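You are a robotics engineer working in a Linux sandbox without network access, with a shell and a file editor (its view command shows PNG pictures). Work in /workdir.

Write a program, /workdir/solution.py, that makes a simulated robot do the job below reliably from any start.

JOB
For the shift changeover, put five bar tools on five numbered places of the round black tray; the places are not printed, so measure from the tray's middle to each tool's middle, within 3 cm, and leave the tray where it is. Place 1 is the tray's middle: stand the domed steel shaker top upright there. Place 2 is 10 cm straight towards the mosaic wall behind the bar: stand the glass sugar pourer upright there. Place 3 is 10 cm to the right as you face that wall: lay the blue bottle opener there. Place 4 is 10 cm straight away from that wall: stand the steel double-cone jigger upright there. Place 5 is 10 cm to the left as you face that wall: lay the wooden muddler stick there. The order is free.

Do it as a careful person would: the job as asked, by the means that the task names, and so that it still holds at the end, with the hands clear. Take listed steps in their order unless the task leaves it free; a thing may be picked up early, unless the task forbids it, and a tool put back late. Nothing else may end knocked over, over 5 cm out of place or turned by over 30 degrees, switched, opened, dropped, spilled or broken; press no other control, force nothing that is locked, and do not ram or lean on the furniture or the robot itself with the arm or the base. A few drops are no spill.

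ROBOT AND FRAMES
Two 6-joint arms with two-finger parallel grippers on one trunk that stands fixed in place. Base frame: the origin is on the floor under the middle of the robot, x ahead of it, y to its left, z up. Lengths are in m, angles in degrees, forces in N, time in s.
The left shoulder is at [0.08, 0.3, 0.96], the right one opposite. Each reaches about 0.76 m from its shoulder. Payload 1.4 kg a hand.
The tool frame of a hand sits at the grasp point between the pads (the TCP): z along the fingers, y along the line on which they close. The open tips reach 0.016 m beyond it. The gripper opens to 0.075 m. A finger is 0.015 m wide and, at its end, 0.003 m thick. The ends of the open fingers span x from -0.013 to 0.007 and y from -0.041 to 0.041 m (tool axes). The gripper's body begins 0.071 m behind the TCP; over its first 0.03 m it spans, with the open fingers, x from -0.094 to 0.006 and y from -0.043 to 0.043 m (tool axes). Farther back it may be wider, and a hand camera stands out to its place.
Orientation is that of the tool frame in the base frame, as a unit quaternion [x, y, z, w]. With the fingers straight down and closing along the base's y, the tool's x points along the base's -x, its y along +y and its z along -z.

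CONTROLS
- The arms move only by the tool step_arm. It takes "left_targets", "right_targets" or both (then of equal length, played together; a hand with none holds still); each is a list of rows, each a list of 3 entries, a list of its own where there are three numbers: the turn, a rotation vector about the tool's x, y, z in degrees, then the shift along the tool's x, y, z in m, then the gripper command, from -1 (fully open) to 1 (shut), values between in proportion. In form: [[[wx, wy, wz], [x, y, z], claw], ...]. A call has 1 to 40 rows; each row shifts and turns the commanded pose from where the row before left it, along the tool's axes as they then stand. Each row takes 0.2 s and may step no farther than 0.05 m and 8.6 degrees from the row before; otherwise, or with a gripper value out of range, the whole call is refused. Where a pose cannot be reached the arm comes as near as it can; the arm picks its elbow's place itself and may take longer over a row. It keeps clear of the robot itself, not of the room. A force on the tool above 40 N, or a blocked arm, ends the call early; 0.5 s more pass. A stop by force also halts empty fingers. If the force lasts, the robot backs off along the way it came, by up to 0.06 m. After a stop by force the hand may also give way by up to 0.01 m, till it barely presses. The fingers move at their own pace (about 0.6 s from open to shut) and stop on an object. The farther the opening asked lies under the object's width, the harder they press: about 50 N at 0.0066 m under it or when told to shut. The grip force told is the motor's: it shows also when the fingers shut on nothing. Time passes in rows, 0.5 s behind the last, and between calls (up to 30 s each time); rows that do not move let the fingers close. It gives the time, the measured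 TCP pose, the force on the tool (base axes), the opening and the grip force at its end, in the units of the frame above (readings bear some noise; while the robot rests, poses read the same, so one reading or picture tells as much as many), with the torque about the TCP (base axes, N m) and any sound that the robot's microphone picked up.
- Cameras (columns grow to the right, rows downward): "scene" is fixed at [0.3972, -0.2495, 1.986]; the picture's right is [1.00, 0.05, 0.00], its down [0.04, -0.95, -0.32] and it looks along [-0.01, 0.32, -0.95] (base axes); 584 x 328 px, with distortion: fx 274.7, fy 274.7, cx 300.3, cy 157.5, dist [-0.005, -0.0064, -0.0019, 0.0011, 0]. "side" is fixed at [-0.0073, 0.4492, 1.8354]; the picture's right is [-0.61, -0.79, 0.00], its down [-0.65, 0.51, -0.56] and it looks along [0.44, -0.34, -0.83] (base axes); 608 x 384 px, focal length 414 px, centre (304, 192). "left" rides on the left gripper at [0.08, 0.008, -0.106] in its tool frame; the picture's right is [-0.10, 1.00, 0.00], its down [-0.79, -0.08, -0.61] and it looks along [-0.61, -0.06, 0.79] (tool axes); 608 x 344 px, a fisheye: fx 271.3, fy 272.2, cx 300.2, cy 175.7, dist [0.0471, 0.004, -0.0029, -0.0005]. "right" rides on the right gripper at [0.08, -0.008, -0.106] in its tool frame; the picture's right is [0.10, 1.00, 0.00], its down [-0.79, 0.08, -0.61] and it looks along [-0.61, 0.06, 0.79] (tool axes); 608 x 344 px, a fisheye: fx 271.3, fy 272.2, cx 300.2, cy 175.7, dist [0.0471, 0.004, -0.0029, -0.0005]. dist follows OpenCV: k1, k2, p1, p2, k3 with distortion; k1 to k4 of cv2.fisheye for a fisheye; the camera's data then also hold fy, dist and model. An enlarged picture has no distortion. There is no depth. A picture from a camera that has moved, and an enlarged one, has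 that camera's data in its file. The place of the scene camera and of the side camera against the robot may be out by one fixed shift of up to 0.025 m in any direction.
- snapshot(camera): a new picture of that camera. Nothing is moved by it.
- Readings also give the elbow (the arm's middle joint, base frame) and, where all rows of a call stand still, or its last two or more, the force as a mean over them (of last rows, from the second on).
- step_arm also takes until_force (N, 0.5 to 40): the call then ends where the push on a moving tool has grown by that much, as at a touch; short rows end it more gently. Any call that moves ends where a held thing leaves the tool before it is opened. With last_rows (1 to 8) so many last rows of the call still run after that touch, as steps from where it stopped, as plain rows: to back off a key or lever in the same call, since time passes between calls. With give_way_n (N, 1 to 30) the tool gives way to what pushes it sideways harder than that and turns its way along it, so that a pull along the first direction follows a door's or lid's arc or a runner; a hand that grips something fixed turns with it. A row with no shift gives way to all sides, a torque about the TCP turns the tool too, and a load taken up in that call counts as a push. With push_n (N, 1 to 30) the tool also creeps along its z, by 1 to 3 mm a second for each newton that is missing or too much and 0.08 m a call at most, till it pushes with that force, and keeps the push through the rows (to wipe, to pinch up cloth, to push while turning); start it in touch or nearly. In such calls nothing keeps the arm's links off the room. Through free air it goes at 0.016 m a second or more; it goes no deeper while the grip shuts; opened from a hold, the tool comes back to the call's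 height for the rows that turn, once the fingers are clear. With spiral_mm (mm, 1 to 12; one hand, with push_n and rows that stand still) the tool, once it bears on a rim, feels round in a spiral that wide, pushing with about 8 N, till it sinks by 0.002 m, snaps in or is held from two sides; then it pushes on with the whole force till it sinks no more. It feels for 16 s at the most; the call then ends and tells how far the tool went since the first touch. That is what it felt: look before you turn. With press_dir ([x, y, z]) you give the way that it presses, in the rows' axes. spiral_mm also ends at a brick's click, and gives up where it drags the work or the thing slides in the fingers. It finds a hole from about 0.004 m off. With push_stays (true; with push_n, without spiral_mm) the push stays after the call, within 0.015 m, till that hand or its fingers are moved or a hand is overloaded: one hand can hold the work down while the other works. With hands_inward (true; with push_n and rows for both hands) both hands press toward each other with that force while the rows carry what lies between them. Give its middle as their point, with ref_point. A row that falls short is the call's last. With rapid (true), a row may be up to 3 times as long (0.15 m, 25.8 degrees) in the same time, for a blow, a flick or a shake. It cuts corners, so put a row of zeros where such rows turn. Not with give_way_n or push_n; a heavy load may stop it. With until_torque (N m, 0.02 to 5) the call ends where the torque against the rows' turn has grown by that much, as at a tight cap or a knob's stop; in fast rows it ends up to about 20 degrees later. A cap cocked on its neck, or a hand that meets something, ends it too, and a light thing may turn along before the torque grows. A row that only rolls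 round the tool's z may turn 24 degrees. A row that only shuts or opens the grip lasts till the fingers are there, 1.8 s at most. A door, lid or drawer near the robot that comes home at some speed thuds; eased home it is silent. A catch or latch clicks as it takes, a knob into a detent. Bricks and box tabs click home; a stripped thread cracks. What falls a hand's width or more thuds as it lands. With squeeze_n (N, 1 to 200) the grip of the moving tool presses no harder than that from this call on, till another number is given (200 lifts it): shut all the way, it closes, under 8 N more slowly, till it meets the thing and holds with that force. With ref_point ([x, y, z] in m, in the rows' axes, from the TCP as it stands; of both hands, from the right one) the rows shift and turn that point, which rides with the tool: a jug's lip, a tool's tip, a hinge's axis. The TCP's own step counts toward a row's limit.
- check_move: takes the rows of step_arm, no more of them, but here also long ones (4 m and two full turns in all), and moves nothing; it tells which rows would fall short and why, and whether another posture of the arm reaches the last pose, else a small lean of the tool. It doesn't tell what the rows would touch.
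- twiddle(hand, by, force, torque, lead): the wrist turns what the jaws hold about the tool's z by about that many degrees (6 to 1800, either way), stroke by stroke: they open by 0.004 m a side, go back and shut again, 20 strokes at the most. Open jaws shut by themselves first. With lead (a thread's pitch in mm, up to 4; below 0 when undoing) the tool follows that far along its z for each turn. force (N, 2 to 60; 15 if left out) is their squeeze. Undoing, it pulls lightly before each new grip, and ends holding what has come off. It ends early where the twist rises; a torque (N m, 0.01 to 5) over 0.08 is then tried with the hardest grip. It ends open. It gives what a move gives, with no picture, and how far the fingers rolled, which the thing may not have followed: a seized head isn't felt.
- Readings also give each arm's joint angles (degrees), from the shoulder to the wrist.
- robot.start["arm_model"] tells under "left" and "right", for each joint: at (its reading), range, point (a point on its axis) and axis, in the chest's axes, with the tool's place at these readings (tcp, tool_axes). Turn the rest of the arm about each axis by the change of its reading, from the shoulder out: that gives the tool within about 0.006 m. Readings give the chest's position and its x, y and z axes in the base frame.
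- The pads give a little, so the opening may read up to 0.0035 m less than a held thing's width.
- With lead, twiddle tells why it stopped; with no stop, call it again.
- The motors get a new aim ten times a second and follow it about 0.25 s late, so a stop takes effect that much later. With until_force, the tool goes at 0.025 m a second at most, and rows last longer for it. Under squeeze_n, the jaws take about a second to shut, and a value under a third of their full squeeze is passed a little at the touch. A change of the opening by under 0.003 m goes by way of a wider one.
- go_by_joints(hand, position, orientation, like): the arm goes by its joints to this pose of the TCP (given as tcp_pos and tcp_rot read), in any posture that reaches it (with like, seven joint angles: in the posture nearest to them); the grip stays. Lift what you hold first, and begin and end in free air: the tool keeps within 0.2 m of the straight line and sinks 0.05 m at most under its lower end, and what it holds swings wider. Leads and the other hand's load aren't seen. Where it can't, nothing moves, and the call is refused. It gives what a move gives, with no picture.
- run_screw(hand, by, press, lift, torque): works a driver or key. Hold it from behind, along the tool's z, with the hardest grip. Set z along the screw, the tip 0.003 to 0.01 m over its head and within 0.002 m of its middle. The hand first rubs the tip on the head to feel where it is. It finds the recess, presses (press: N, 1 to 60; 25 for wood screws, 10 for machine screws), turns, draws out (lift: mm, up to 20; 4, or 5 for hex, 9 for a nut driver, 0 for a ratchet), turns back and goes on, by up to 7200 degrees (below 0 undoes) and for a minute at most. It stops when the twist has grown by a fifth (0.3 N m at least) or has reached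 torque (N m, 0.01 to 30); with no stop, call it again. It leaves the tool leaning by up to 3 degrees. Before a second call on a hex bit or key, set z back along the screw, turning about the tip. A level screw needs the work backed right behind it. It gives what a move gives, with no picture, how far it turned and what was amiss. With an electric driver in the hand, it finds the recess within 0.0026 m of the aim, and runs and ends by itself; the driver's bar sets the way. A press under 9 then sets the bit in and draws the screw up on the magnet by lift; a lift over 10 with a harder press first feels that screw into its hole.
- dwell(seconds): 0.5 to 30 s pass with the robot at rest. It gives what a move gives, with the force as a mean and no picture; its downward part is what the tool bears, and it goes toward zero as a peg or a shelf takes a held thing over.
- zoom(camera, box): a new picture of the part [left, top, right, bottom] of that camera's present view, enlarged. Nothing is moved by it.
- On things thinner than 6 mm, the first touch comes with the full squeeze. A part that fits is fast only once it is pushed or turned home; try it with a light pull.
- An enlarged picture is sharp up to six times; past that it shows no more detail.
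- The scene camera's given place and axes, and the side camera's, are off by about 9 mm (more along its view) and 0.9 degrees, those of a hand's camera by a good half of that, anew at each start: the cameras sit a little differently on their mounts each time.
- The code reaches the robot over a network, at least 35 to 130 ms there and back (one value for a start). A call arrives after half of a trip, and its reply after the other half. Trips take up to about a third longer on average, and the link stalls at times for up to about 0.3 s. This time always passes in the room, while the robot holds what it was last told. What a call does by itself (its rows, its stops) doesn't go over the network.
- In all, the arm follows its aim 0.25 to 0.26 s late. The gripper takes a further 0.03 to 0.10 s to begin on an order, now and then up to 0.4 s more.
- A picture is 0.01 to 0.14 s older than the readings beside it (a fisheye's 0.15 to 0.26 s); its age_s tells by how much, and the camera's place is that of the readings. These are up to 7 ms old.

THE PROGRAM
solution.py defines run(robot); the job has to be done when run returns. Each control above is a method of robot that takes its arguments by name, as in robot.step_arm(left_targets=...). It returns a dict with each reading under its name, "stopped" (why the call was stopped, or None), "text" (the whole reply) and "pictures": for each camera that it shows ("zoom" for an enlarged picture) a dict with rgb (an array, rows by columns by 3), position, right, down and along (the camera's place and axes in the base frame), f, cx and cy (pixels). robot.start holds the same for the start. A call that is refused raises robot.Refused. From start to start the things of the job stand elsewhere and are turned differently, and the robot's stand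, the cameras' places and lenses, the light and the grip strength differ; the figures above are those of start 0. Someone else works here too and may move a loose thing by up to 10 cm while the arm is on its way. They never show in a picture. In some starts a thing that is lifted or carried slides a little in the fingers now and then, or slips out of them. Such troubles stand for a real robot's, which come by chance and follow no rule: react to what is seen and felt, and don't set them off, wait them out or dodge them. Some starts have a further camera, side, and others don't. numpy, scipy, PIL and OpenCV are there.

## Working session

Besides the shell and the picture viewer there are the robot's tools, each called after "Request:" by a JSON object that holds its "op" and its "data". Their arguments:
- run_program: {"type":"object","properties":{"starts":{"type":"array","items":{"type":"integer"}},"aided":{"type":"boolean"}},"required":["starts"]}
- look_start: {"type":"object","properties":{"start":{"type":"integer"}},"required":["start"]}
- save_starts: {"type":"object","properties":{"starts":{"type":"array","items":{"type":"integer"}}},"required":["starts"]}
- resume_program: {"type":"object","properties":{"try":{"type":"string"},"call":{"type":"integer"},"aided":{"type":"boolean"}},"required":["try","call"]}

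Start 0 reads:
t: 0.0
left_tcp_pos: [0.3062, 0.3005, 1.033]
left_tcp_rot: [0.0, 1.0, -0.003, 0.002]
left_contact_force: [-0.7, 0.3, -0.4]
left_ft_torque: [-0.05, -0.01, -0.01]
left_gripper_width: 0.075
left_finger_force: 0.1
left_joint angles: [-0.3, 4.8, 0.0, 87.4, 87.6, 89.7, -0.2]
left_elbow: [0.1039, 0.3009, 1.222]
right_tcp_pos: [0.2371, -0.4632, 1.0345]
right_tcp_rot: [0.003, 1.0, -0.006, 0.0]
right_contact_force: [-0.2, -0.5, 0.2]
right_ft_torque: [-0.01, -0.02, 0.0]
right_gripper_width: 0.0751
right_finger_force: 0.0
right_joint angles: [-36.2, 1.3, 0.0, 90.8, 87.5, 90.5, -35.9]
right_elbow: [0.0838, -0.3159, 1.2231]
chest position: [0.0001, 0.0001, 0.9601]
chest axes: [[1.0, 0.0, 0.0], [0.0, 1.0, 0.0], [0.0, 0.0, 1.0]]
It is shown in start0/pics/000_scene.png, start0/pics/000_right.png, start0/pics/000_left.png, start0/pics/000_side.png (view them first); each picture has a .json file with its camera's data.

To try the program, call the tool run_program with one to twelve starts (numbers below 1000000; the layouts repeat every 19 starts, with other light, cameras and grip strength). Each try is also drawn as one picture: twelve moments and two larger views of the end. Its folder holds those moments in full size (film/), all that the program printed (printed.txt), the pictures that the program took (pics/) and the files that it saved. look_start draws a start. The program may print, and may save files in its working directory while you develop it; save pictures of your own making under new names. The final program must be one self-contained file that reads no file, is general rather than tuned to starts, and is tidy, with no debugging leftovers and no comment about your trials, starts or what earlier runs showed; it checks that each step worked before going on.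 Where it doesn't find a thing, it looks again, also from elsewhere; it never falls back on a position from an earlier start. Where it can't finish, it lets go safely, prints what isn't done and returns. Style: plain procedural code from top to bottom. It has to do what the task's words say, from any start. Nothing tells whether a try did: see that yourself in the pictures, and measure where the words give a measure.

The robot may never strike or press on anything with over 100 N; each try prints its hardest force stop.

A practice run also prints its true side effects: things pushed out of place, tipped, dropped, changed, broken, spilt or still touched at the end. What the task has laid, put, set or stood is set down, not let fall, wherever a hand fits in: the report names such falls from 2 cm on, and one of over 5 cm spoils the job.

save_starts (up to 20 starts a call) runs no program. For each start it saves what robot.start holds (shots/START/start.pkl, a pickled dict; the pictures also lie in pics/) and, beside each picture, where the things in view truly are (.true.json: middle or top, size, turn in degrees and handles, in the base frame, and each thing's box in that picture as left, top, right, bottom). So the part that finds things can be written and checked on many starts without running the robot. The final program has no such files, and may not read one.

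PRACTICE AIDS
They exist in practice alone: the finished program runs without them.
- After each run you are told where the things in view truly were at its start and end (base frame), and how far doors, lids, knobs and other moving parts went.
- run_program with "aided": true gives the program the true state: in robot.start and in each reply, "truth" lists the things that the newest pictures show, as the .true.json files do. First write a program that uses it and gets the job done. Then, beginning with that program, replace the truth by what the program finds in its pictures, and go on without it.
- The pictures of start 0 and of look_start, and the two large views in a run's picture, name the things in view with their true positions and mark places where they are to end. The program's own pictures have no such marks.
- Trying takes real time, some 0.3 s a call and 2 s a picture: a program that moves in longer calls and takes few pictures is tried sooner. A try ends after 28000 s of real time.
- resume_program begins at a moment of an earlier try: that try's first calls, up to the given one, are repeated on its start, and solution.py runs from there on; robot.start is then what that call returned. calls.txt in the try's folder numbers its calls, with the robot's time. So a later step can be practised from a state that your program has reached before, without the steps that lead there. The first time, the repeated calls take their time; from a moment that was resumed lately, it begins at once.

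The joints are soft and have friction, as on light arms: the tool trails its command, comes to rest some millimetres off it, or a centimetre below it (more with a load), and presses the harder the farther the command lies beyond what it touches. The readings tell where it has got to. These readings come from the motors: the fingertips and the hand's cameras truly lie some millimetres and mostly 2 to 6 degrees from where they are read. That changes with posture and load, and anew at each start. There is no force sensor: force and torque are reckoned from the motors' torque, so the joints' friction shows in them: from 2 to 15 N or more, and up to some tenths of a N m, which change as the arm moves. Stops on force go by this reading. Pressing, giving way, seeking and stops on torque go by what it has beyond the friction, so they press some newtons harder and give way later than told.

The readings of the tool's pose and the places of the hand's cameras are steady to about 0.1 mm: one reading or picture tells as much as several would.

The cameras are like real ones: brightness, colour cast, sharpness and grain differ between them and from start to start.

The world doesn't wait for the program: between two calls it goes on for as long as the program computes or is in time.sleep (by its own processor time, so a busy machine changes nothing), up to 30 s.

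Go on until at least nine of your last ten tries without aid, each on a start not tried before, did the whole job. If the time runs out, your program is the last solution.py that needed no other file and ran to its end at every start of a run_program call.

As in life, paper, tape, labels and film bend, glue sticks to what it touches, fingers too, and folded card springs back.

```bash
cd /workdir; ls -laR . | head -50; cat start0/pics/*.json; nproc; free -g; python3 -c "import cv2, scipy, numpy; print(cv2.__version__, scipy.__version__, numpy.__version__)"; pip list 2>/dev/null
```

```text
.:
total 16
drwxr-xr-x  4 agent agent 4096 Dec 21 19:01 .
drwxr-xr-x 22 root  root  4096 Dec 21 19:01 ..
drwxr-xr-x  2 agent agent 4096 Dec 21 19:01 pics
drwxr-xr-x  3 agent agent 4096 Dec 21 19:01 start0

./pics:
total 8
drwxr-xr-x 2 agent agent 4096 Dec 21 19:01 .
drwxr-xr-x 4 agent agent 4096 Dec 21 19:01 ..

./start0:
total 12
drwxr-xr-x 3 agent agent 4096 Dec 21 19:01 .
drwxr-xr-x 4 agent agent 4096 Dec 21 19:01 ..
drwxr-xr-x 2 agent agent 4096 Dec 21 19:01 pics

./start0/pics:
total 1064
drwxr-xr-x 2 agent agent   4096 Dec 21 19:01 .
drwxr-xr-x 3 agent agent   4096 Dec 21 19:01 ..
-rw-r--r-- 1 agent agent    273 Jan  1  1970 000_left.json
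-rw-r--r-- 1 agent agent 238561 Jan  1  1970 000_left.png
-rw-r--r-- 1 agent agent    276 Jan  1  1970 000_right.json
-rw-r--r-- 1 agent agent 244442 Jan  1  1970 000_right.png
-rw-r--r-- 1 agent agent    276 Jan  1  1970 000_scene.json
-rw-r--r-- 1 agent agent 248402 Jan  1  1970 000_scene.png
-rw-r--r-- 1 agent agent    198 Jan  1  1970 000_side.json
-rw-r--r-- 1 agent agent 327435 Jan  1  1970 000_side.png
{"position": [0.2261, 0.3081, 1.14], "right": [0.0974, 0.9952, -0.0063], "down": [0.7841, -0.0728, 0.6163], "along": [0.6129, -0.065, -0.7875], "f": 271.3, "cx": 300.2, "cy": 175.7, "fy": 272.2, "dist": [0.0471, 0.004, -0.0029, -0.0005], "model": "fisheye", "age_s": 0.241}{"position": [0.1575, -0.4692, 1.1416], "right": [-0.0923, 0.9956, -0.0137], "down": [0.7864, 0.0813, 0.6124], "along": [0.6109, 0.0458, -0.7904], "f": 271.3, "cx": 300.2, "cy": 175.7, "fy": 272.2, "dist": [0.0471, 0.004, -0.0029, -0.0005], "model": "fisheye", "age_s": 0.239}{"position": [0.3972, -0.2495, 1.986], "right": [0.9989, 0.0466, 0.0], "down": [0.0441, -0.9462, -0.3206], "along": [-0.0149, 0.3203, -0.9472], "f": 274.7, "cx": 300.3, "cy": 157.5, "fy": 274.7, "dist": [-0.005, -0.0064, -0.0019, 0.0011, 0], "model": "radial", "age_s": 0.021}{"position": [-0.0073, 0.4492, 1.8354], "right": [-0.6144, -0.789, 0.0], "down": [-0.6533, 0.5088, -0.5607], "along": [0.4424, -0.3445, -0.828], "f": 414.4, "cx": 304.0, "cy": 192.0, "age_s": 0.043}2
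               total        used        free      shared  buff/cache   available
Mem:               3           0           3           0           0           3
Swap:              0           0           0
4.12.0 1.16.1 2.3.5
```

View /workdir/start0/pics/000_scene.png

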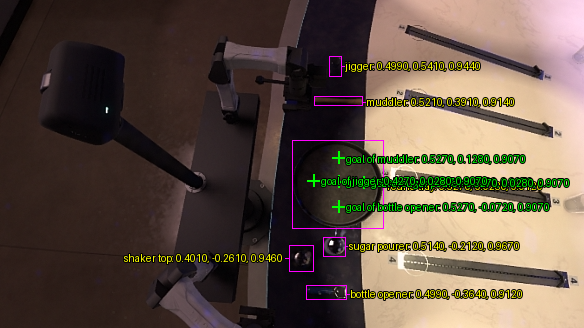

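View /workdir/start0/pics/000_right.png

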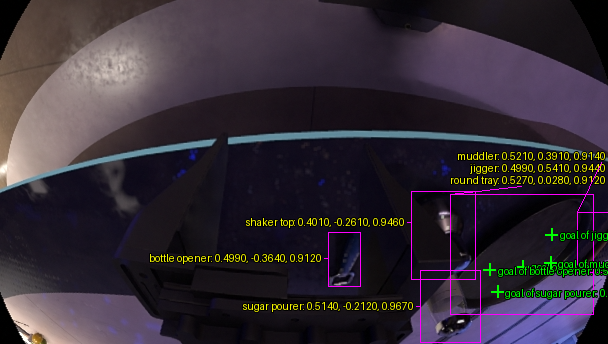

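View /workdir/start0/pics/000_left.png

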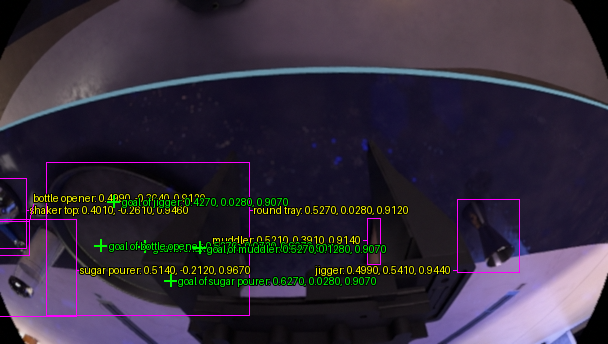

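View /workdir/start0/pics/000_side.png

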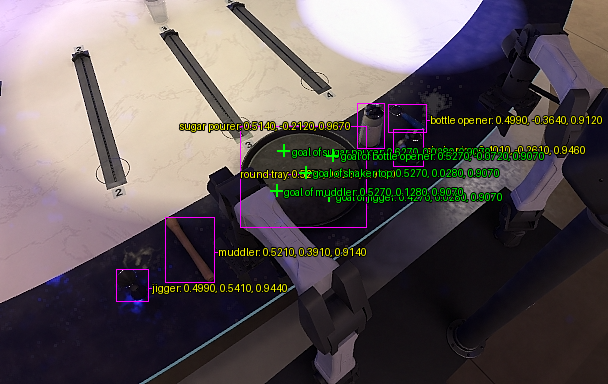

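Request:
{"op": "save_starts", "data": {"starts": [0,1,2,3,4,5,6,7,8,9,10,11,12,13,14,15,16,17,18]}}

```text
shots/0: start.pkl, pics/000_scene.true.json, pics/000_right.true.json, pics/000_left.true.json, pics/000_side.true.json
shots/1: start.pkl, pics/000_scene.true.json, pics/000_right.true.json, pics/000_left.true.json, pics/000_side.true.json
shots/2: start.pkl, pics/000_scene.true.json, pics/000_right.true.json, pics/000_left.true.json, pics/000_side.true.json
shots/3: start.pkl, pics/000_scene.true.json, pics/000_right.true.json, pics/000_left.true.json, pics/000_side.true.json
shots/4: start.pkl, pics/000_scene.true.json, pics/000_right.true.json, pics/000_left.true.json, pics/000_side.true.json
shots/5: start.pkl, pics/000_scene.true.json, pics/000_right.true.json, pics/000_left.true.json, pics/000_side.true.json
shots/6: start.pkl, pics/000_scene.true.json, pics/000_right.true.json, pics/000_left.true.json, pics/000_side.true.json
shots/7: start.pkl, pics/000_scene.true.json, pics/000_right.true.json, pics/000_left.true.json, pics/000_side.true.json
shots/8: start.pkl, pics/000_scene.true.json, pics/000_right.true.json, pics/000_left.true.json, pics/000_side.true.json
shots/9: start.pkl, pics/000_scene.true.json, pics/000_right.true.json, pics/000_left.true.json, pics/000_side.true.json
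shots/10: start.pkl, pics/000_scene.true.json, pics/000_right.true.json, pics/000_left.true.json, pics/000_side.true.json
shots/11: start.pkl, pics/000_scene.true.json, pics/000_right.true.json, pics/000_left.true.json, pics/000_side.true.json
shots/12: start.pkl, pics/000_scene.true.json, pics/000_right.true.json, pics/000_left.true.json, pics/000_side.true.json
shots/13: start.pkl, pics/000_scene.true.json, pics/000_right.true.json, pics/000_left.true.json, pics/000_side.true.json
shots/14: start.pkl, pics/000_scene.true.json, pics/000_right.true.json, pics/000_left.true.json, pics/000_side.true.json
shots/15: start.pkl, pics/000_scene.true.json, pics/000_right.true.json, pics/000_left.true.json, pics/000_side.true.json
shots/16: start.pkl, pics/000_scene.true.json, pics/000_right.true.json, pics/000_left.true.json, pics/000_side.true.json
shots/17: start.pkl, pics/000_scene.true.json, pics/000_right.true.json, pics/000_left.true.json, pics/000_side.true.json
shots/18: start.pkl, pics/000_scene.true.json, pics/000_right.true.json, pics/000_left.true.json, pics/000_side.true.json
```

```bash
cd /workdir; ls -R shots/0; cat shots/0/pics/000_scene.true.json; echo; python3 -c "
import pickle
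d=pickle.load(open('shots/0/start.pkl','rb'))
for k,v in d.items():
    if k=='pictures':
        for c,p in v.items(): print(c,{a:(b if a!='rgb' else b.shape) for a,b in p.items()})
    else: print(k,':',v)
"
```

```text
shots/0:
pics
start.pkl

shots/0/pics:
000_left.json
000_left.png
000_left.true.json
000_right.json
000_right.png
000_right.true.json
000_scene.json
000_scene.png
000_scene.true.json
000_side.json
000_side.png
000_side.true.json
{"time_s": 0.0, "things": [{"name": "shaker top", "centre": [0.401, -0.261, 0.946], "size": [0.086, 0.084, 0.093], "yaw": 151.0, "tilt": 0, "foot_top_z": [0.9, 0.993], "handles": [[0.401, -0.261, 0.977]], "box": [289, 245, 313, 271]}, {"name": "round tray", "centre": [0.527, 0.028, 0.912], "size": [0.35, 0.35, 0.024], "yaw": -90.0, "tilt": 0, "foot_top_z": [0.9, 0.924], "box": [292, 140, 383, 228]}, {"name": "sugar pourer", "centre": [0.514, -0.212, 0.967], "size": [0.068, 0.068, 0.135], "yaw": 91.0, "tilt": 0, "foot_top_z": [0.9, 1.035], "box": [323, 237, 345, 256]}, {"name": "bottle opener", "centre": [0.499, -0.364, 0.912], "size": [0.14, 0.041, 0.023], "yaw": 0.0, "tilt": 0, "foot_top_z": [0.9, 0.923], "handles": [[0.468, -0.364, 0.911]], "box": [306, 285, 346, 299]}, {"name": "jigger", "centre": [0.499, 0.541, 0.944], "size": [0.044, 0.042, 0.088], "yaw": -11.0, "tilt": 0, "foot_top_z": [0.9, 0.988], "box": [329, 56, 341, 76]}, {"name": "muddler", "centre": [0.521, 0.391, 0.914], "size": [0.205, 0.028, 0.028], "yaw": 0.0, "tilt": 0, "foot_top_z": [0.9, 0.928], "handles": [[0.48, 0.391, 0.912]], "box": [314, 96, 362, 105]}]}
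stopped : None
text : t: 0.0
left_tcp_pos: [0.3062, 0.3005, 1.033]
left_tcp_rot: [0.0, 1.0, -0.003, 0.002]
left_contact_force: [-0.7, 0.3, -0.4]
left_ft_torque: [-0.05, -0.01, -0.01]
left_gripper_width: 0.075
left_finger_force: 0.1
left_joint angles: [-0.3, 4.8, 0.0, 87.4, 87.6, 89.7, -0.2]
left_elbow: [0.1039, 0.3009, 1.222]
right_tcp_pos: [0.2371, -0.4632, 1.0345]
right_tcp_rot: [0.003, 1.0, -0.006, 0.0]
right_contact_force: [-0.2, -0.5, 0.2]
right_ft_torque: [-0.01, -0.02, 0.0]
right_gripper_width: 0.0751
right_finger_force: 0.0
right_joint angles: [-36.2, 1.3, 0.0, 90.8, 87.5, 90.5, -35.9]
right_elbow: [0.0838, -0.3159, 1.2231]
chest position: [0.0001, 0.0001, 0.9601]
chest axes: [[1.0, 0.0, 0.0], [0.0, 1.0, 0.0], [0.0, 0.0, 1.0]]
t : 0.0
left_tcp_pos : [0.3062, 0.3005, 1.033]
left_tcp_rot : [0.0, 1.0, -0.003, 0.002]
left_contact_force : [-0.7, 0.3, -0.4]
left_ft_torque : [-0.05, -0.01, -0.01]
left_gripper_width : 0.075
left_finger_force : 0.1
left_joint angles : [-0.3, 4.8, 0.0, 87.4, 87.6, 89.7, -0.2]
left_elbow : [0.1039, 0.3009, 1.222]
right_tcp_pos : [0.2371, -0.4632, 1.0345]
right_tcp_rot : [0.003, 1.0, -0.006, 0.0]
right_contact_force : [-0.2, -0.5, 0.2]
right_ft_torque : [-0.01, -0.02, 0.0]
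right_gripper_width : 0.0751
right_finger_force : 0.0
right_joint angles : [-36.2, 1.3, 0.0, 90.8, 87.5, 90.5, -35.9]
right_elbow : [0.0838, -0.3159, 1.2231]
chest position : [0.0001, 0.0001, 0.9601]
chest axes : [[1.0, 0.0, 0.0], [0.0, 1.0, 0.0], [0.0, 0.0, 1.0]]
scene {'position': array([ 0.3972, -0.2495,  1.986 ]), 'right': array([0.9989, 0.0466, 0.    ]), 'down': array([ 0.0441, -0.9462, -0.3206]), 'along': array([-0.0149,  0.3203, -0.9472]), 'f': 274.7, 'cx': 300.3, 'cy': 157.5, 'fy': 274.7, 'dist': array([-0.005 , -0.0064, -0.0019,  0.0011,  0.    ]), 'model': 'radial', 'age_s': 0.021, 'rgb': (328, 584, 3)}
right {'position': array([ 0.1575, -0.4692,  1.1416]), 'right': array([-0.0923,  0.9956, -0.0137]), 'down': array([0.7864, 0.0813, 0.6124]), 'along': array([ 0.6109,  0.0458, -0.7904]), 'f': 271.3, 'cx': 300.2, 'cy': 175.7, 'fy': 272.2, 'dist': array([ 0.0471,  0.004 , -0.0029, -0.0005]), 'model': 'fisheye', 'age_s': 0.239, 'rgb': (344, 608, 3)}
left {'position': array([0.2261, 0.3081, 1.14  ]), 'right': array([ 0.0974,  0.9952, -0.0063]), 'down': array([ 0.7841, -0.0728,  0.6163]), 'along': array([ 0.6129, -0.065 , -0.7875]), 'f': 271.3, 'cx': 300.2, 'cy': 175.7, 'fy': 272.2, 'dist': array([ 0.0471,  0.004 , -0.0029, -0.0005]), 'model': 'fisheye', 'age_s': 0.241, 'rgb': (344, 608, 3)}
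side {'position': array([-0.0073,  0.4492,  1.8354]), 'right': array([-0.6144, -0.789 ,  0.    ]), 'down': array([-0.6533,  0.5088, -0.5607]), 'along': array([ 0.4424, -0.3445, -0.828 ]), 'f': 414.4, 'cx': 304.0, 'cy': 192.0, 'age_s': 0.043, 'rgb': (384, 608, 3)}
arm_model : {'left': {'at': [-0.25, 4.8, 0.0, 87.41, 87.56, 89.71, -0.21], 'range': [[-148.0, 173.0], [-88.0, 118.0], [0.0, 0.0], [2.0, 175.0], [-88.0, 88.0], [2.0, 178.0], [-118.0, 118.0]], 'point': [[0.06, 0.3, -0.0409], [0.08, 0.3001, 0.0], [0.08, 0.3001, 0.0], [0.1021, 0.3002, 0.2631], [0.3492, 0.3013, 0.3136], [0.389, 0.3015, 0.2397], [0.3497, 0.3011, 0.2043]], 'axis': [[0.0, 0.0, -1.0], [-0.0044, 1.0, 0.0], [0.0, 0.0, 0.0], [-0.0044, 1.0, 0.0], [-0.0044, 1.0, 0.0], [1.0, 0.0044, 0.004], [-0.004, 0.0051, 1.0]], 'slides': [False, False, False, False, False, False, False], 'tcp': [0.3062, 0.3004, 0.0731], 'tool_axes': [[-1.0, -0.0008, -0.004], [-0.0008, 1.0, -0.0051], [0.004, -0.0051, -1.0]]}, 'right': {'at': [-36.19, 1.31, 0.0, 90.76, 87.5, 90.52, -35.94], 'range': [[-148.0, 173.0], [-88.0, 118.0], [0.0, 0.0], [2.0, 175.0], [-88.0, 88.0], [2.0, 178.0], [-118.0, 118.0]], 'point': [[0.06, -0.3, -0.0409], [0.0762, -0.3118, 0.0], [0.0762, -0.3118, 0.0], [0.081, -0.3154, 0.2639], [0.2804, -0.4612, 0.315], [0.3127, -0.4849, 0.2413], [0.2808, -0.462, 0.2057]], 'axis': [[0.0, 0.0, 1.0], [0.5905, 0.807, 0.0], [0.0, 0.0, 0.0], [0.5905, 0.807, 0.0], [0.5905, 0.807, 0.0], [-0.807, 0.5905, -0.0076], [0.0008, -0.0118, -0.9999]], 'slides': [False, False, False, False, False, False, False], 'tcp': [0.2369, -0.4633, 0.0747], 'tool_axes': [[-1.0, 0.0044, -0.0008], [0.0044, 0.9999, -0.0118], [0.0008, -0.0118, -0.9999]]}}
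```

```bash
cd /workdir; python3 -c "
import pickle, json, glob
import numpy as np
for s in range(19):
    d=pickle.load(open(f'shots/{s}/start.pkl','rb'))
    print('---',s, d['left_tcp_pos'], d['right_tcp_pos'], 'scene',d['scene']['position'], d['scene']['along'], d['scene']['rgb'].shape, round(d['scene']['f']), 'side' in d and (d['side']['position'], d['side']['rgb'].shape), d['left']['rgb'].shape, d['left']['f'], d['left'].get('model'))
    T={}
    for f in glob.glob(f'shots/{s}/pics/*.true.json'):
        for t in json.load(open(f))['things']: T[t['name']]=t
    for n in sorted(T):
        t=T[n]; print('   ',n,t['centre'],t['size'],t['yaw'],t['foot_top_z'],t.get('handles'))
"
```

```text
Traceback (most recent call last):
  File "<string>", line 6, in <module>
    print('---',s, d['left_tcp_pos'], d['right_tcp_pos'], 'scene',d['scene']['position'], d['scene']['along'], d['scene']['rgb'].shape, round(d['scene']['f']), 'side' in d and (d['side']['position'], d['side']['rgb'].shape), d['left']['rgb'].shape, d['left']['f'], d['left'].get('model'))
                                                                  ~^^^^^^^^^
KeyError: 'scene'
```

```bash
cd /workdir; mkdir -p v; python3 -c "
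import pickle, cv2, numpy as np
ims=[]
for s in range(19):
    d=pickle.load(open(f'shots/{s}/start.pkl','rb'))
    im=cv2.resize(d['scene']['rgb'],(584,328))[:,:,::-1].copy()
    cv2.putText(im,str(s),(5,20),0,0.7,(0,255,0),2)
    ims.append(im)
ims.append(ims[0]*0)
for k in range(2):
    sub=ims[k*10:k*10+10]+[ims[0]*0]*2
    cv2.imwrite(f'v/scenes{k}.png',np.vstack([np.hstack(sub[i*3:i*3+3]) for i in range(4)]))
"
```

```text
Traceback (most recent call last):
  File "<string>", line 6, in <module>
    im=cv2.resize(d['scene']['rgb'],(584,328))[:,:,::-1].copy()
                  ~^^^^^^^^^
KeyError: 'scene'
```

```bash
cd /workdir; python3 -c "
import pickle, json, glob
import numpy as np
for s in range(19):
    d=pickle.load(open(f'shots/{s}/start.pkl','rb')); p=d['pictures']
    print('---',s, d['left_tcp_pos'], d['right_tcp_pos'], 'scene',p['scene']['position'], p['scene']['along'], p['scene']['rgb'].shape, round(p['scene']['f']), 'side' in p and (p['side']['position'], p['side']['rgb'].shape), p['left']['rgb'].shape, p['left']['f'], p['left'].get('model'))
    T={}
    for f in glob.glob(f'shots/{s}/pics/*.true.json'):
        for t in json.load(open(f))['things']: T[t['name']]=t
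    for n in sorted(T):
        t=T[n]; print('   ',n,t['centre'],t['size'],t['yaw'],t['foot_top_z'],t.get('handles'))
"
```

```text
--- 0 [0.3062, 0.3005, 1.033] [0.2371, -0.4632, 1.0345] scene [ 0.3972 -0.2495  1.986 ] [-0.0149  0.3203 -0.9472] (328, 584, 3) 275 (array([-0.0073,  0.4492,  1.8354]), (384, 608, 3)) (344, 608, 3) 271.3 fisheye
    bottle opener [0.499, -0.364, 0.912] [0.14, 0.041, 0.023] 0.0 [0.9, 0.923] [[0.468, -0.364, 0.911]]
    jigger [0.499, 0.541, 0.944] [0.044, 0.042, 0.088] -11.0 [0.9, 0.988] None
    muddler [0.521, 0.391, 0.914] [0.205, 0.028, 0.028] 0.0 [0.9, 0.928] [[0.48, 0.391, 0.912]]
    round tray [0.527, 0.028, 0.912] [0.35, 0.35, 0.024] -90.0 [0.9, 0.924] None
    shaker top [0.401, -0.261, 0.946] [0.086, 0.084, 0.093] 151.0 [0.9, 0.993] [[0.401, -0.261, 0.977]]
    sugar pourer [0.514, -0.212, 0.967] [0.068, 0.068, 0.135] 91.0 [0.9, 1.035] None
--- 1 [0.2954, 0.3769, 0.8861] [0.2929, -0.3784, 0.8847] scene [ 0.4912 -0.0806  1.9349] [ 0.004   0.0732 -0.9973] (328, 584, 3) 290 (array([ 0.7555, -0.5626,  1.6832]), (384, 608, 3)) (344, 608, 3) 271.3 fisheye
    bottle opener [0.529, -0.372, 0.912] [0.14, 0.041, 0.023] 0.0 [0.9, 0.923] [[0.498, -0.372, 0.911]]
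    jigger [0.454, 0.34, 0.944] [0.044, 0.042, 0.088] 107.0 [0.9, 0.988] None
    muddler [0.604, 0.37, 0.914] [0.205, 0.028, 0.028] 0.0 [0.9, 0.928] [[0.563, 0.37, 0.912]]
    round tray [0.485, 0.106, 0.912] [0.35, 0.35, 0.024] -90.0 [0.9, 0.924] None
    shaker top [0.505, -0.155, 0.946] [0.086, 0.084, 0.093] -44.0 [0.9, 0.993] [[0.505, -0.155, 0.977]]
    sugar pourer [0.734, -0.088, 0.967] [0.068, 0.068, 0.135] -174.0 [0.9, 1.035] None
--- 2 [0.2947, 0.3784, 0.8851] [0.2899, -0.3755, 0.8847] scene [0.5001 0.3133 1.9933] [-0.046  -0.2192 -0.9746] (328, 584, 3) 242 (array([ 0.1798, -0.5735,  1.7283]), (384, 608, 3)) (344, 608, 3) 271.3 fisheye
    bottle opener [0.528, -0.409, 0.912] [0.14, 0.041, 0.023] 0.0 [0.9, 0.923] [[0.497, -0.409, 0.911]]
    jigger [0.622, 0.547, 0.944] [0.044, 0.042, 0.088] -95.0 [0.9, 0.988] None
    muddler [0.561, 0.379, 0.914] [0.205, 0.028, 0.028] 0.0 [0.9, 0.928] [[0.52, 0.379, 0.912]]
    round tray [0.476, 0.127, 0.912] [0.35, 0.35, 0.024] -90.0 [0.9, 0.924] None
    shaker top [0.507, -0.153, 0.946] [0.086, 0.084, 0.093] 44.0 [0.9, 0.993] [[0.507, -0.153, 0.977]]
    sugar pourer [0.649, -0.229, 0.967] [0.068, 0.068, 0.135] -172.0 [0.9, 1.035] None
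--- 3 [0.3032, 0.3024, 1.0326] [0.2371, -0.4632, 1.0352] scene [ 0.7454 -0.0197  1.9174] [-0.3313  0.0457 -0.9424] (328, 584, 3) 438 (array([1.1459, 0.5963, 1.9029]), (384, 608, 3)) (344, 608, 3) 271.3 fisheye
    bottle opener [0.485, -0.369, 0.912] [0.14, 0.041, 0.023] 0.0 [0.9, 0.923] [[0.454, -0.369, 0.911]]
    jigger [0.464, 0.424, 0.944] [0.044, 0.042, 0.088] 88.0 [0.9, 0.988] None
    muddler [0.558, 0.308, 0.914] [0.205, 0.028, 0.028] 0.0 [0.9, 0.928] [[0.517, 0.308, 0.912]]
    round tray [0.513, 0.081, 0.912] [0.35, 0.35, 0.024] -90.0 [0.9, 0.924] None
    shaker top [0.408, -0.197, 0.946] [0.086, 0.084, 0.093] -145.0 [0.9, 0.993] [[0.408, -0.197, 0.977]]
    sugar pourer [0.649, -0.158, 0.967] [0.068, 0.068, 0.135] 103.0 [0.9, 1.035] None
--- 4 [0.3056, 0.3008, 1.0331] [0.2369, -0.4627, 1.0348] scene [0.1073 0.1027 2.0494] [ 0.3351  0.0241 -0.9419] (328, 584, 3) 427 (array([ 0.774 , -0.3947,  1.9197]), (384, 608, 3)) (344, 608, 3) 271.3 fisheye
    bottle opener [0.463, -0.207, 0.912] [0.14, 0.041, 0.023] 0.0 [0.9, 0.923] [[0.432, -0.207, 0.911]]
    jigger [0.545, 0.681, 0.944] [0.044, 0.042, 0.088] 86.0 [0.9, 0.988] None
    muddler [0.426, 0.575, 0.914] [0.205, 0.028, 0.028] 0.0 [0.9, 0.928] [[0.385, 0.575, 0.912]]
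    round tray [0.54, 0.275, 0.912] [0.35, 0.35, 0.024] -90.0 [0.9, 0.924] None
    shaker top [0.458, -0.048, 0.946] [0.086, 0.084, 0.093] -98.0 [0.9, 0.993] [[0.458, -0.048, 0.977]]
    sugar pourer [0.669, -0.069, 0.967] [0.068, 0.068, 0.135] -29.0 [0.9, 1.035] None
--- 5 [0.2937, 0.3786, 0.8852] [0.2954, -0.3769, 0.8852] scene [0.2821 0.3256 1.9838] [ 0.2345 -0.1827 -0.9548] (328, 584, 3) 334 (array([ 0.2592, -0.5121,  1.7929]), (384, 608, 3)) (344, 608, 3) 271.3 fisheye
    bottle opener [0.513, -0.373, 0.912] [0.14, 0.041, 0.023] 0.0 [0.9, 0.923] [[0.482, -0.373, 0.911]]
    jigger [0.582, 0.558, 0.944] [0.044, 0.042, 0.088] 58.0 [0.9, 0.988] None
    muddler [0.592, 0.391, 0.914] [0.205, 0.028, 0.028] 0.0 [0.9, 0.928] [[0.551, 0.391, 0.912]]
    round tray [0.542, 0.144, 0.912] [0.35, 0.35, 0.024] -90.0 [0.9, 0.924] None
    shaker top [0.476, -0.11, 0.946] [0.086, 0.084, 0.093] -84.0 [0.9, 0.993] [[0.476, -0.11, 0.977]]
    sugar pourer [0.622, -0.251, 0.967] [0.068, 0.068, 0.135] 143.0 [0.9, 1.035] None
--- 6 [0.2999, 0.2433, 0.8849] [0.2941, -0.3764, 0.8845] scene [0.2583 0.1939 1.9393] [ 0.1815 -0.1949 -0.9639] (328, 584, 3) 285 (array([0.9578, 0.5807, 1.6083]), (384, 608, 3)) (344, 608, 3) 271.3 fisheye
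    bottle opener [0.499, -0.439, 0.912] [0.14, 0.041, 0.023] 0.0 [0.9, 0.923] [[0.468, -0.439, 0.911]]
    jigger [0.545, 0.431, 0.944] [0.044, 0.042, 0.088] 59.0 [0.9, 0.988] None
    muddler [0.572, 0.246, 0.914] [0.205, 0.028, 0.028] 0.0 [0.9, 0.928] [[0.531, 0.246, 0.912]]
    round tray [0.549, 0.041, 0.912] [0.35, 0.35, 0.024] -90.0 [0.9, 0.924] None
    shaker top [0.48, -0.21, 0.946] [0.086, 0.084, 0.093] 12.0 [0.9, 0.993] [[0.48, -0.21, 0.977]]
    sugar pourer [0.695, -0.248, 0.967] [0.068, 0.068, 0.135] -65.0 [0.9, 1.035] None
--- 7 [0.3065, 0.3028, 1.0334] [0.237, -0.4631, 1.0343] scene [0.7413 0.0493 1.9769] [-0.2968 -0.0292 -0.9545] (328, 584, 3) 402 (array([1.229 , 0.298 , 1.5605]), (384, 608, 3)) (344, 608, 3) 271.3 fisheye
    bottle opener [0.476, -0.412, 0.912] [0.14, 0.041, 0.023] 0.0 [0.9, 0.923] [[0.445, -0.412, 0.911]]
    jigger [0.482, 0.442, 0.944] [0.044, 0.042, 0.088] 74.0 [0.9, 0.988] None
    muddler [0.526, 0.384, 0.914] [0.205, 0.028, 0.028] 0.0 [0.9, 0.928] [[0.485, 0.384, 0.912]]
    round tray [0.61, 0.071, 0.912] [0.35, 0.35, 0.024] -90.0 [0.9, 0.924] None
    shaker top [0.425, -0.195, 0.946] [0.086, 0.084, 0.093] 168.0 [0.9, 0.993] [[0.425, -0.195, 0.977]]
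    sugar pourer [0.641, -0.188, 0.967] [0.068, 0.068, 0.135] 122.0 [0.9, 1.035] None
--- 8 [0.3057, 0.3023, 1.0326] [0.2368, -0.463, 1.0346] scene [0.6507 0.1629 1.9616] [-0.2136 -0.1353 -0.9675] (328, 584, 3) 383 (array([0.8798, 0.6346, 1.5824]), (384, 608, 3)) (344, 608, 3) 271.3 fisheye
    bottle opener [0.571, -0.296, 0.912] [0.14, 0.041, 0.023] 0.0 [0.9, 0.923] [[0.54, -0.296, 0.911]]
    jigger [0.596, 0.375, 0.944] [0.044, 0.042, 0.088] 64.0 [0.9, 0.988] None
    muddler [0.525, 0.291, 0.914] [0.205, 0.028, 0.028] 0.0 [0.9, 0.928] [[0.484, 0.291, 0.912]]
    round tray [0.579, 0.058, 0.912] [0.35, 0.35, 0.024] -90.0 [0.9, 0.924] None
    shaker top [0.491, -0.178, 0.946] [0.086, 0.084, 0.093] 10.0 [0.9, 0.993] [[0.491, -0.178, 0.977]]
    sugar pourer [0.635, -0.195, 0.967] [0.068, 0.068, 0.135] -155.0 [0.9, 1.035] None
--- 9 [0.2919, 0.3778, 0.8846] [0.2929, -0.3779, 0.8844] scene [ 0.4731 -0.1788  1.9619] [-0.0384  0.2659 -0.9632] (328, 584, 3) 302 (array([1.0232, 0.2425, 1.8079]), (384, 608, 3)) (344, 608, 3) 271.3 fisheye
    bottle opener [0.666, -0.265, 0.912] [0.14, 0.041, 0.023] 0.0 [0.9, 0.923] [[0.635, -0.265, 0.911]]
    jigger [0.678, 0.498, 0.944] [0.044, 0.042, 0.088] 149.0 [0.9, 0.988] None
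    muddler [0.646, 0.386, 0.914] [0.205, 0.028, 0.028] 0.0 [0.9, 0.928] [[0.605, 0.386, 0.912]]
    round tray [0.498, 0.138, 0.912] [0.35, 0.35, 0.024] -90.0 [0.9, 0.924] None
    shaker top [0.468, -0.203, 0.946] [0.086, 0.084, 0.093] 175.0 [0.9, 0.993] [[0.468, -0.203, 0.977]]
    sugar pourer [0.58, -0.159, 0.967] [0.068, 0.068, 0.135] 144.0 [0.9, 1.035] None
--- 10 [0.3058, 0.3, 1.033] [0.2367, -0.4644, 1.0343] scene [0.535  0.1918 1.9385] [-0.0251 -0.281  -0.9594] (328, 584, 3) 275 (array([0.8504, 0.6282, 1.5071]), (384, 608, 3)) (344, 608, 3) 271.3 fisheye
    bottle opener [0.495, -0.472, 0.912] [0.14, 0.041, 0.023] 0.0 [0.9, 0.923] [[0.464, -0.472, 0.911]]
    jigger [0.647, 0.296, 0.944] [0.044, 0.042, 0.088] 102.0 [0.9, 0.988] None
    muddler [0.602, 0.15, 0.914] [0.205, 0.028, 0.028] 0.0 [0.9, 0.928] [[0.561, 0.15, 0.912]]
    round tray [0.566, -0.102, 0.912] [0.35, 0.35, 0.024] -90.0 [0.9, 0.924] None
    shaker top [0.487, -0.367, 0.946] [0.086, 0.084, 0.093] 179.0 [0.9, 0.993] [[0.487, -0.367, 0.977]]
    sugar pourer [0.662, -0.473, 0.967] [0.068, 0.068, 0.135] -59.0 [0.9, 1.035] None
--- 11 [0.3971, 0.3002, 0.8857] [0.3976, -0.3032, 0.8846] scene [0.9781 0.146  1.9228] [-0.4317 -0.0893 -0.8976] (328, 584, 3) 432 (array([0.4899, 0.8682, 1.556 ]), (384, 608, 3)) (344, 608, 3) 271.3 fisheye
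    bottle opener [0.742, -0.368, 0.912] [0.14, 0.041, 0.023] 0.0 [0.9, 0.923] [[0.711, -0.368, 0.911]]
    jigger [0.704, 0.514, 0.944] [0.044, 0.042, 0.088] 105.0 [0.9, 0.988] None
    muddler [0.635, 0.341, 0.914] [0.205, 0.028, 0.028] 0.0 [0.9, 0.928] [[0.594, 0.341, 0.912]]
    round tray [0.623, 0.049, 0.912] [0.35, 0.35, 0.024] -90.0 [0.9, 0.924] None
    shaker top [0.62, -0.224, 0.946] [0.086, 0.084, 0.093] -67.0 [0.9, 0.993] [[0.62, -0.224, 0.977]]
    sugar pourer [0.803, -0.208, 0.967] [0.068, 0.068, 0.135] -176.0 [0.9, 1.035] None
--- 12 [0.2913, 0.375, 0.887] [0.2927, -0.3772, 0.8843] scene [ 0.2853 -0.0199  1.9807] [ 0.2233  0.086  -0.9709] (328, 584, 3) 362 (array([0.0247, 0.733 , 1.5724]), (384, 608, 3)) (344, 608, 3) 271.3 fisheye
    bottle opener [0.546, -0.358, 0.912] [0.14, 0.041, 0.023] 0.0 [0.9, 0.923] [[0.515, -0.358, 0.911]]
    jigger [0.647, 0.526, 0.944] [0.044, 0.042, 0.088] 12.0 [0.9, 0.988] None
    muddler [0.494, 0.394, 0.914] [0.205, 0.028, 0.028] 0.0 [0.9, 0.928] [[0.453, 0.394, 0.912]]
    round tray [0.559, 0.081, 0.912] [0.35, 0.35, 0.024] -90.0 [0.9, 0.924] None
    shaker top [0.501, -0.206, 0.946] [0.086, 0.084, 0.093] 82.0 [0.9, 0.993] [[0.501, -0.206, 0.977]]
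    sugar pourer [0.666, -0.278, 0.967] [0.068, 0.068, 0.135] 109.0 [0.9, 1.035] None
--- 13 [0.2936, 0.3774, 0.8849] [0.2926, -0.3776, 0.8842] scene [0.4668 0.3244 1.9417] [ 0.0473 -0.2819 -0.9583] (328, 584, 3) 319 (array([ 1.084 , -0.4572,  1.5842]), (384, 608, 3)) (344, 608, 3) 271.3 fisheye
    bottle opener [0.637, -0.271, 0.912] [0.14, 0.041, 0.023] 0.0 [0.9, 0.923] [[0.606, -0.271, 0.911]]
    jigger [0.667, 0.443, 0.944] [0.044, 0.042, 0.088] 152.0 [0.9, 0.988] None
    muddler [0.651, 0.372, 0.914] [0.205, 0.028, 0.028] 0.0 [0.9, 0.928] [[0.61, 0.372, 0.912]]
    round tray [0.572, 0.115, 0.912] [0.35, 0.35, 0.024] -90.0 [0.9, 0.924] None
    shaker top [0.52, -0.182, 0.946] [0.086, 0.084, 0.093] -13.0 [0.9, 0.993] [[0.52, -0.182, 0.977]]
    sugar pourer [0.664, -0.169, 0.967] [0.068, 0.068, 0.135] 114.0 [0.9, 1.035] None
--- 14 [0.293, 0.3751, 0.8837] [0.294, -0.3784, 0.8845] scene [0.2761 0.0875 1.981 ] [ 0.2401  0.0011 -0.9707] (328, 584, 3) 455 (array([ 0.2312, -0.6413,  1.6049]), (384, 608, 3)) (344, 608, 3) 271.3 fisheye
    bottle opener [0.612, -0.313, 0.912] [0.14, 0.041, 0.023] 0.0 [0.9, 0.923] [[0.581, -0.313, 0.911]]
    jigger [0.541, 0.52, 0.944] [0.044, 0.042, 0.088] 177.0 [0.9, 0.988] None
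    muddler [0.646, 0.352, 0.914] [0.205, 0.028, 0.028] 0.0 [0.9, 0.928] [[0.605, 0.352, 0.912]]
    round tray [0.52, 0.099, 0.912] [0.35, 0.35, 0.024] -90.0 [0.9, 0.924] None
    shaker top [0.519, -0.158, 0.946] [0.086, 0.084, 0.093] 6.0 [0.9, 0.993] [[0.519, -0.158, 0.977]]
    sugar pourer [0.674, -0.17, 0.967] [0.068, 0.068, 0.135] -56.0 [0.9, 1.035] None
--- 15 [0.3067, 0.3025, 1.0335] [0.2365, -0.4634, 1.035] scene [ 0.1938 -0.0042  2.0134] [ 0.1912  0.0521 -0.9802] (328, 584, 3) 423 (array([0.8416, 0.686 , 1.7199]), (384, 608, 3)) (344, 608, 3) 271.3 fisheye
    bottle opener [0.56, -0.409, 0.912] [0.14, 0.041, 0.023] 0.0 [0.9, 0.923] [[0.529, -0.409, 0.911]]
    jigger [0.489, 0.549, 0.944] [0.044, 0.042, 0.088] 97.0 [0.9, 0.988] None
    muddler [0.577, 0.31, 0.914] [0.205, 0.028, 0.028] 0.0 [0.9, 0.928] [[0.536, 0.31, 0.912]]
    round tray [0.581, 0.088, 0.912] [0.35, 0.35, 0.024] -90.0 [0.9, 0.924] None
    shaker top [0.416, -0.194, 0.946] [0.086, 0.084, 0.093] 82.0 [0.9, 0.993] [[0.416, -0.194, 0.977]]
    sugar pourer [0.528, -0.173, 0.967] [0.068, 0.068, 0.135] -127.0 [0.9, 1.035] None
--- 16 [0.3075, 0.2998, 1.0334] [0.2365, -0.4633, 1.0349] scene [0.2946 0.1477 1.9382] [ 0.1644 -0.208  -0.9642] (328, 584, 3) 269 (array([0.3699, 0.7031, 1.5465]), (384, 608, 3)) (344, 608, 3) 271.3 fisheye
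    bottle opener [0.51, -0.506, 0.912] [0.14, 0.041, 0.023] 0.0 [0.9, 0.923] [[0.479, -0.506, 0.911]]
    jigger [0.571, 0.346, 0.944] [0.044, 0.042, 0.088] -105.0 [0.9, 0.988] None
    muddler [0.645, 0.178, 0.914] [0.205, 0.028, 0.028] 0.0 [0.9, 0.928] [[0.604, 0.178, 0.912]]
    round tray [0.526, -0.063, 0.912] [0.35, 0.35, 0.024] -90.0 [0.9, 0.924] None
    shaker top [0.559, -0.339, 0.946] [0.086, 0.084, 0.093] -15.0 [0.9, 0.993] [[0.559, -0.339, 0.977]]
    sugar pourer [0.68, -0.385, 0.967] [0.068, 0.068, 0.135] 120.0 [0.9, 1.035] None
--- 17 [0.3066, 0.302, 1.0326] [0.237, -0.4626, 1.0345] scene [ 0.3407 -0.3045  1.99  ] [ 0.1549  0.413  -0.8974] (328, 584, 3) 328 (array([ 0.4635, -0.7792,  1.5854]), (384, 608, 3)) (344, 608, 3) 271.3 fisheye
    bottle opener [0.545, -0.186, 0.912] [0.14, 0.041, 0.023] 0.0 [0.9, 0.923] [[0.514, -0.186, 0.911]]
    jigger [0.501, 0.59, 0.944] [0.044, 0.042, 0.088] 116.0 [0.9, 0.988] None
    muddler [0.478, 0.368, 0.914] [0.205, 0.028, 0.028] 0.0 [0.9, 0.928] [[0.437, 0.368, 0.912]]
    round tray [0.483, 0.123, 0.912] [0.35, 0.35, 0.024] -90.0 [0.9, 0.924] None
    shaker top [0.42, -0.11, 0.946] [0.086, 0.084, 0.093] -90.0 [0.9, 0.993] [[0.42, -0.11, 0.977]]
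    sugar pourer [0.677, -0.182, 0.967] [0.068, 0.068, 0.135] -35.0 [0.9, 1.035] None
--- 18 [0.3061, 0.3026, 1.0331] [0.2369, -0.4626, 1.0346] scene [ 0.4589 -0.2727  1.9853] [-0.0031  0.3575 -0.9339] (328, 584, 3) 306 (array([1.0542, 0.1005, 1.8247]), (384, 608, 3)) (344, 608, 3) 271.3 fisheye
    bottle opener [0.563, -0.277, 0.912] [0.14, 0.041, 0.023] 0.0 [0.9, 0.923] [[0.532, -0.277, 0.911]]
    jigger [0.601, 0.516, 0.944] [0.044, 0.042, 0.088] 94.0 [0.9, 0.988] None
    muddler [0.616, 0.405, 0.914] [0.205, 0.028, 0.028] 0.0 [0.9, 0.928] [[0.575, 0.405, 0.912]]
    round tray [0.419, 0.144, 0.912] [0.35, 0.35, 0.024] -90.0 [0.9, 0.924] None
    shaker top [0.474, -0.104, 0.946] [0.086, 0.084, 0.093] 10.0 [0.9, 0.993] [[0.474, -0.104, 0.977]]
    sugar pourer [0.694, -0.036, 0.967] [0.068, 0.068, 0.135] 76.0 [0.9, 1.035] None
```

```bash
cd /workdir; mkdir -p v; python3 -c "
import pickle, cv2, numpy as np
ims=[]
for s in range(19):
    d=pickle.load(open(f'shots/{s}/start.pkl','rb'))['pictures']
    im=cv2.resize(d['scene']['rgb'],(584,328))[:,:,::-1].copy()
    cv2.putText(im,str(s),(5,20),0,0.7,(0,255,0),2)
    ims.append(im)
ims.append(ims[0]*0)
for k in range(2):
    sub=ims[k*10:k*10+10]+[ims[0]*0]*2
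    cv2.imwrite(f'v/scenes{k}.png',np.vstack([np.hstack(sub[i*3:i*3+3]) for i in range(4)]))
"
```

```text
(no output)
```

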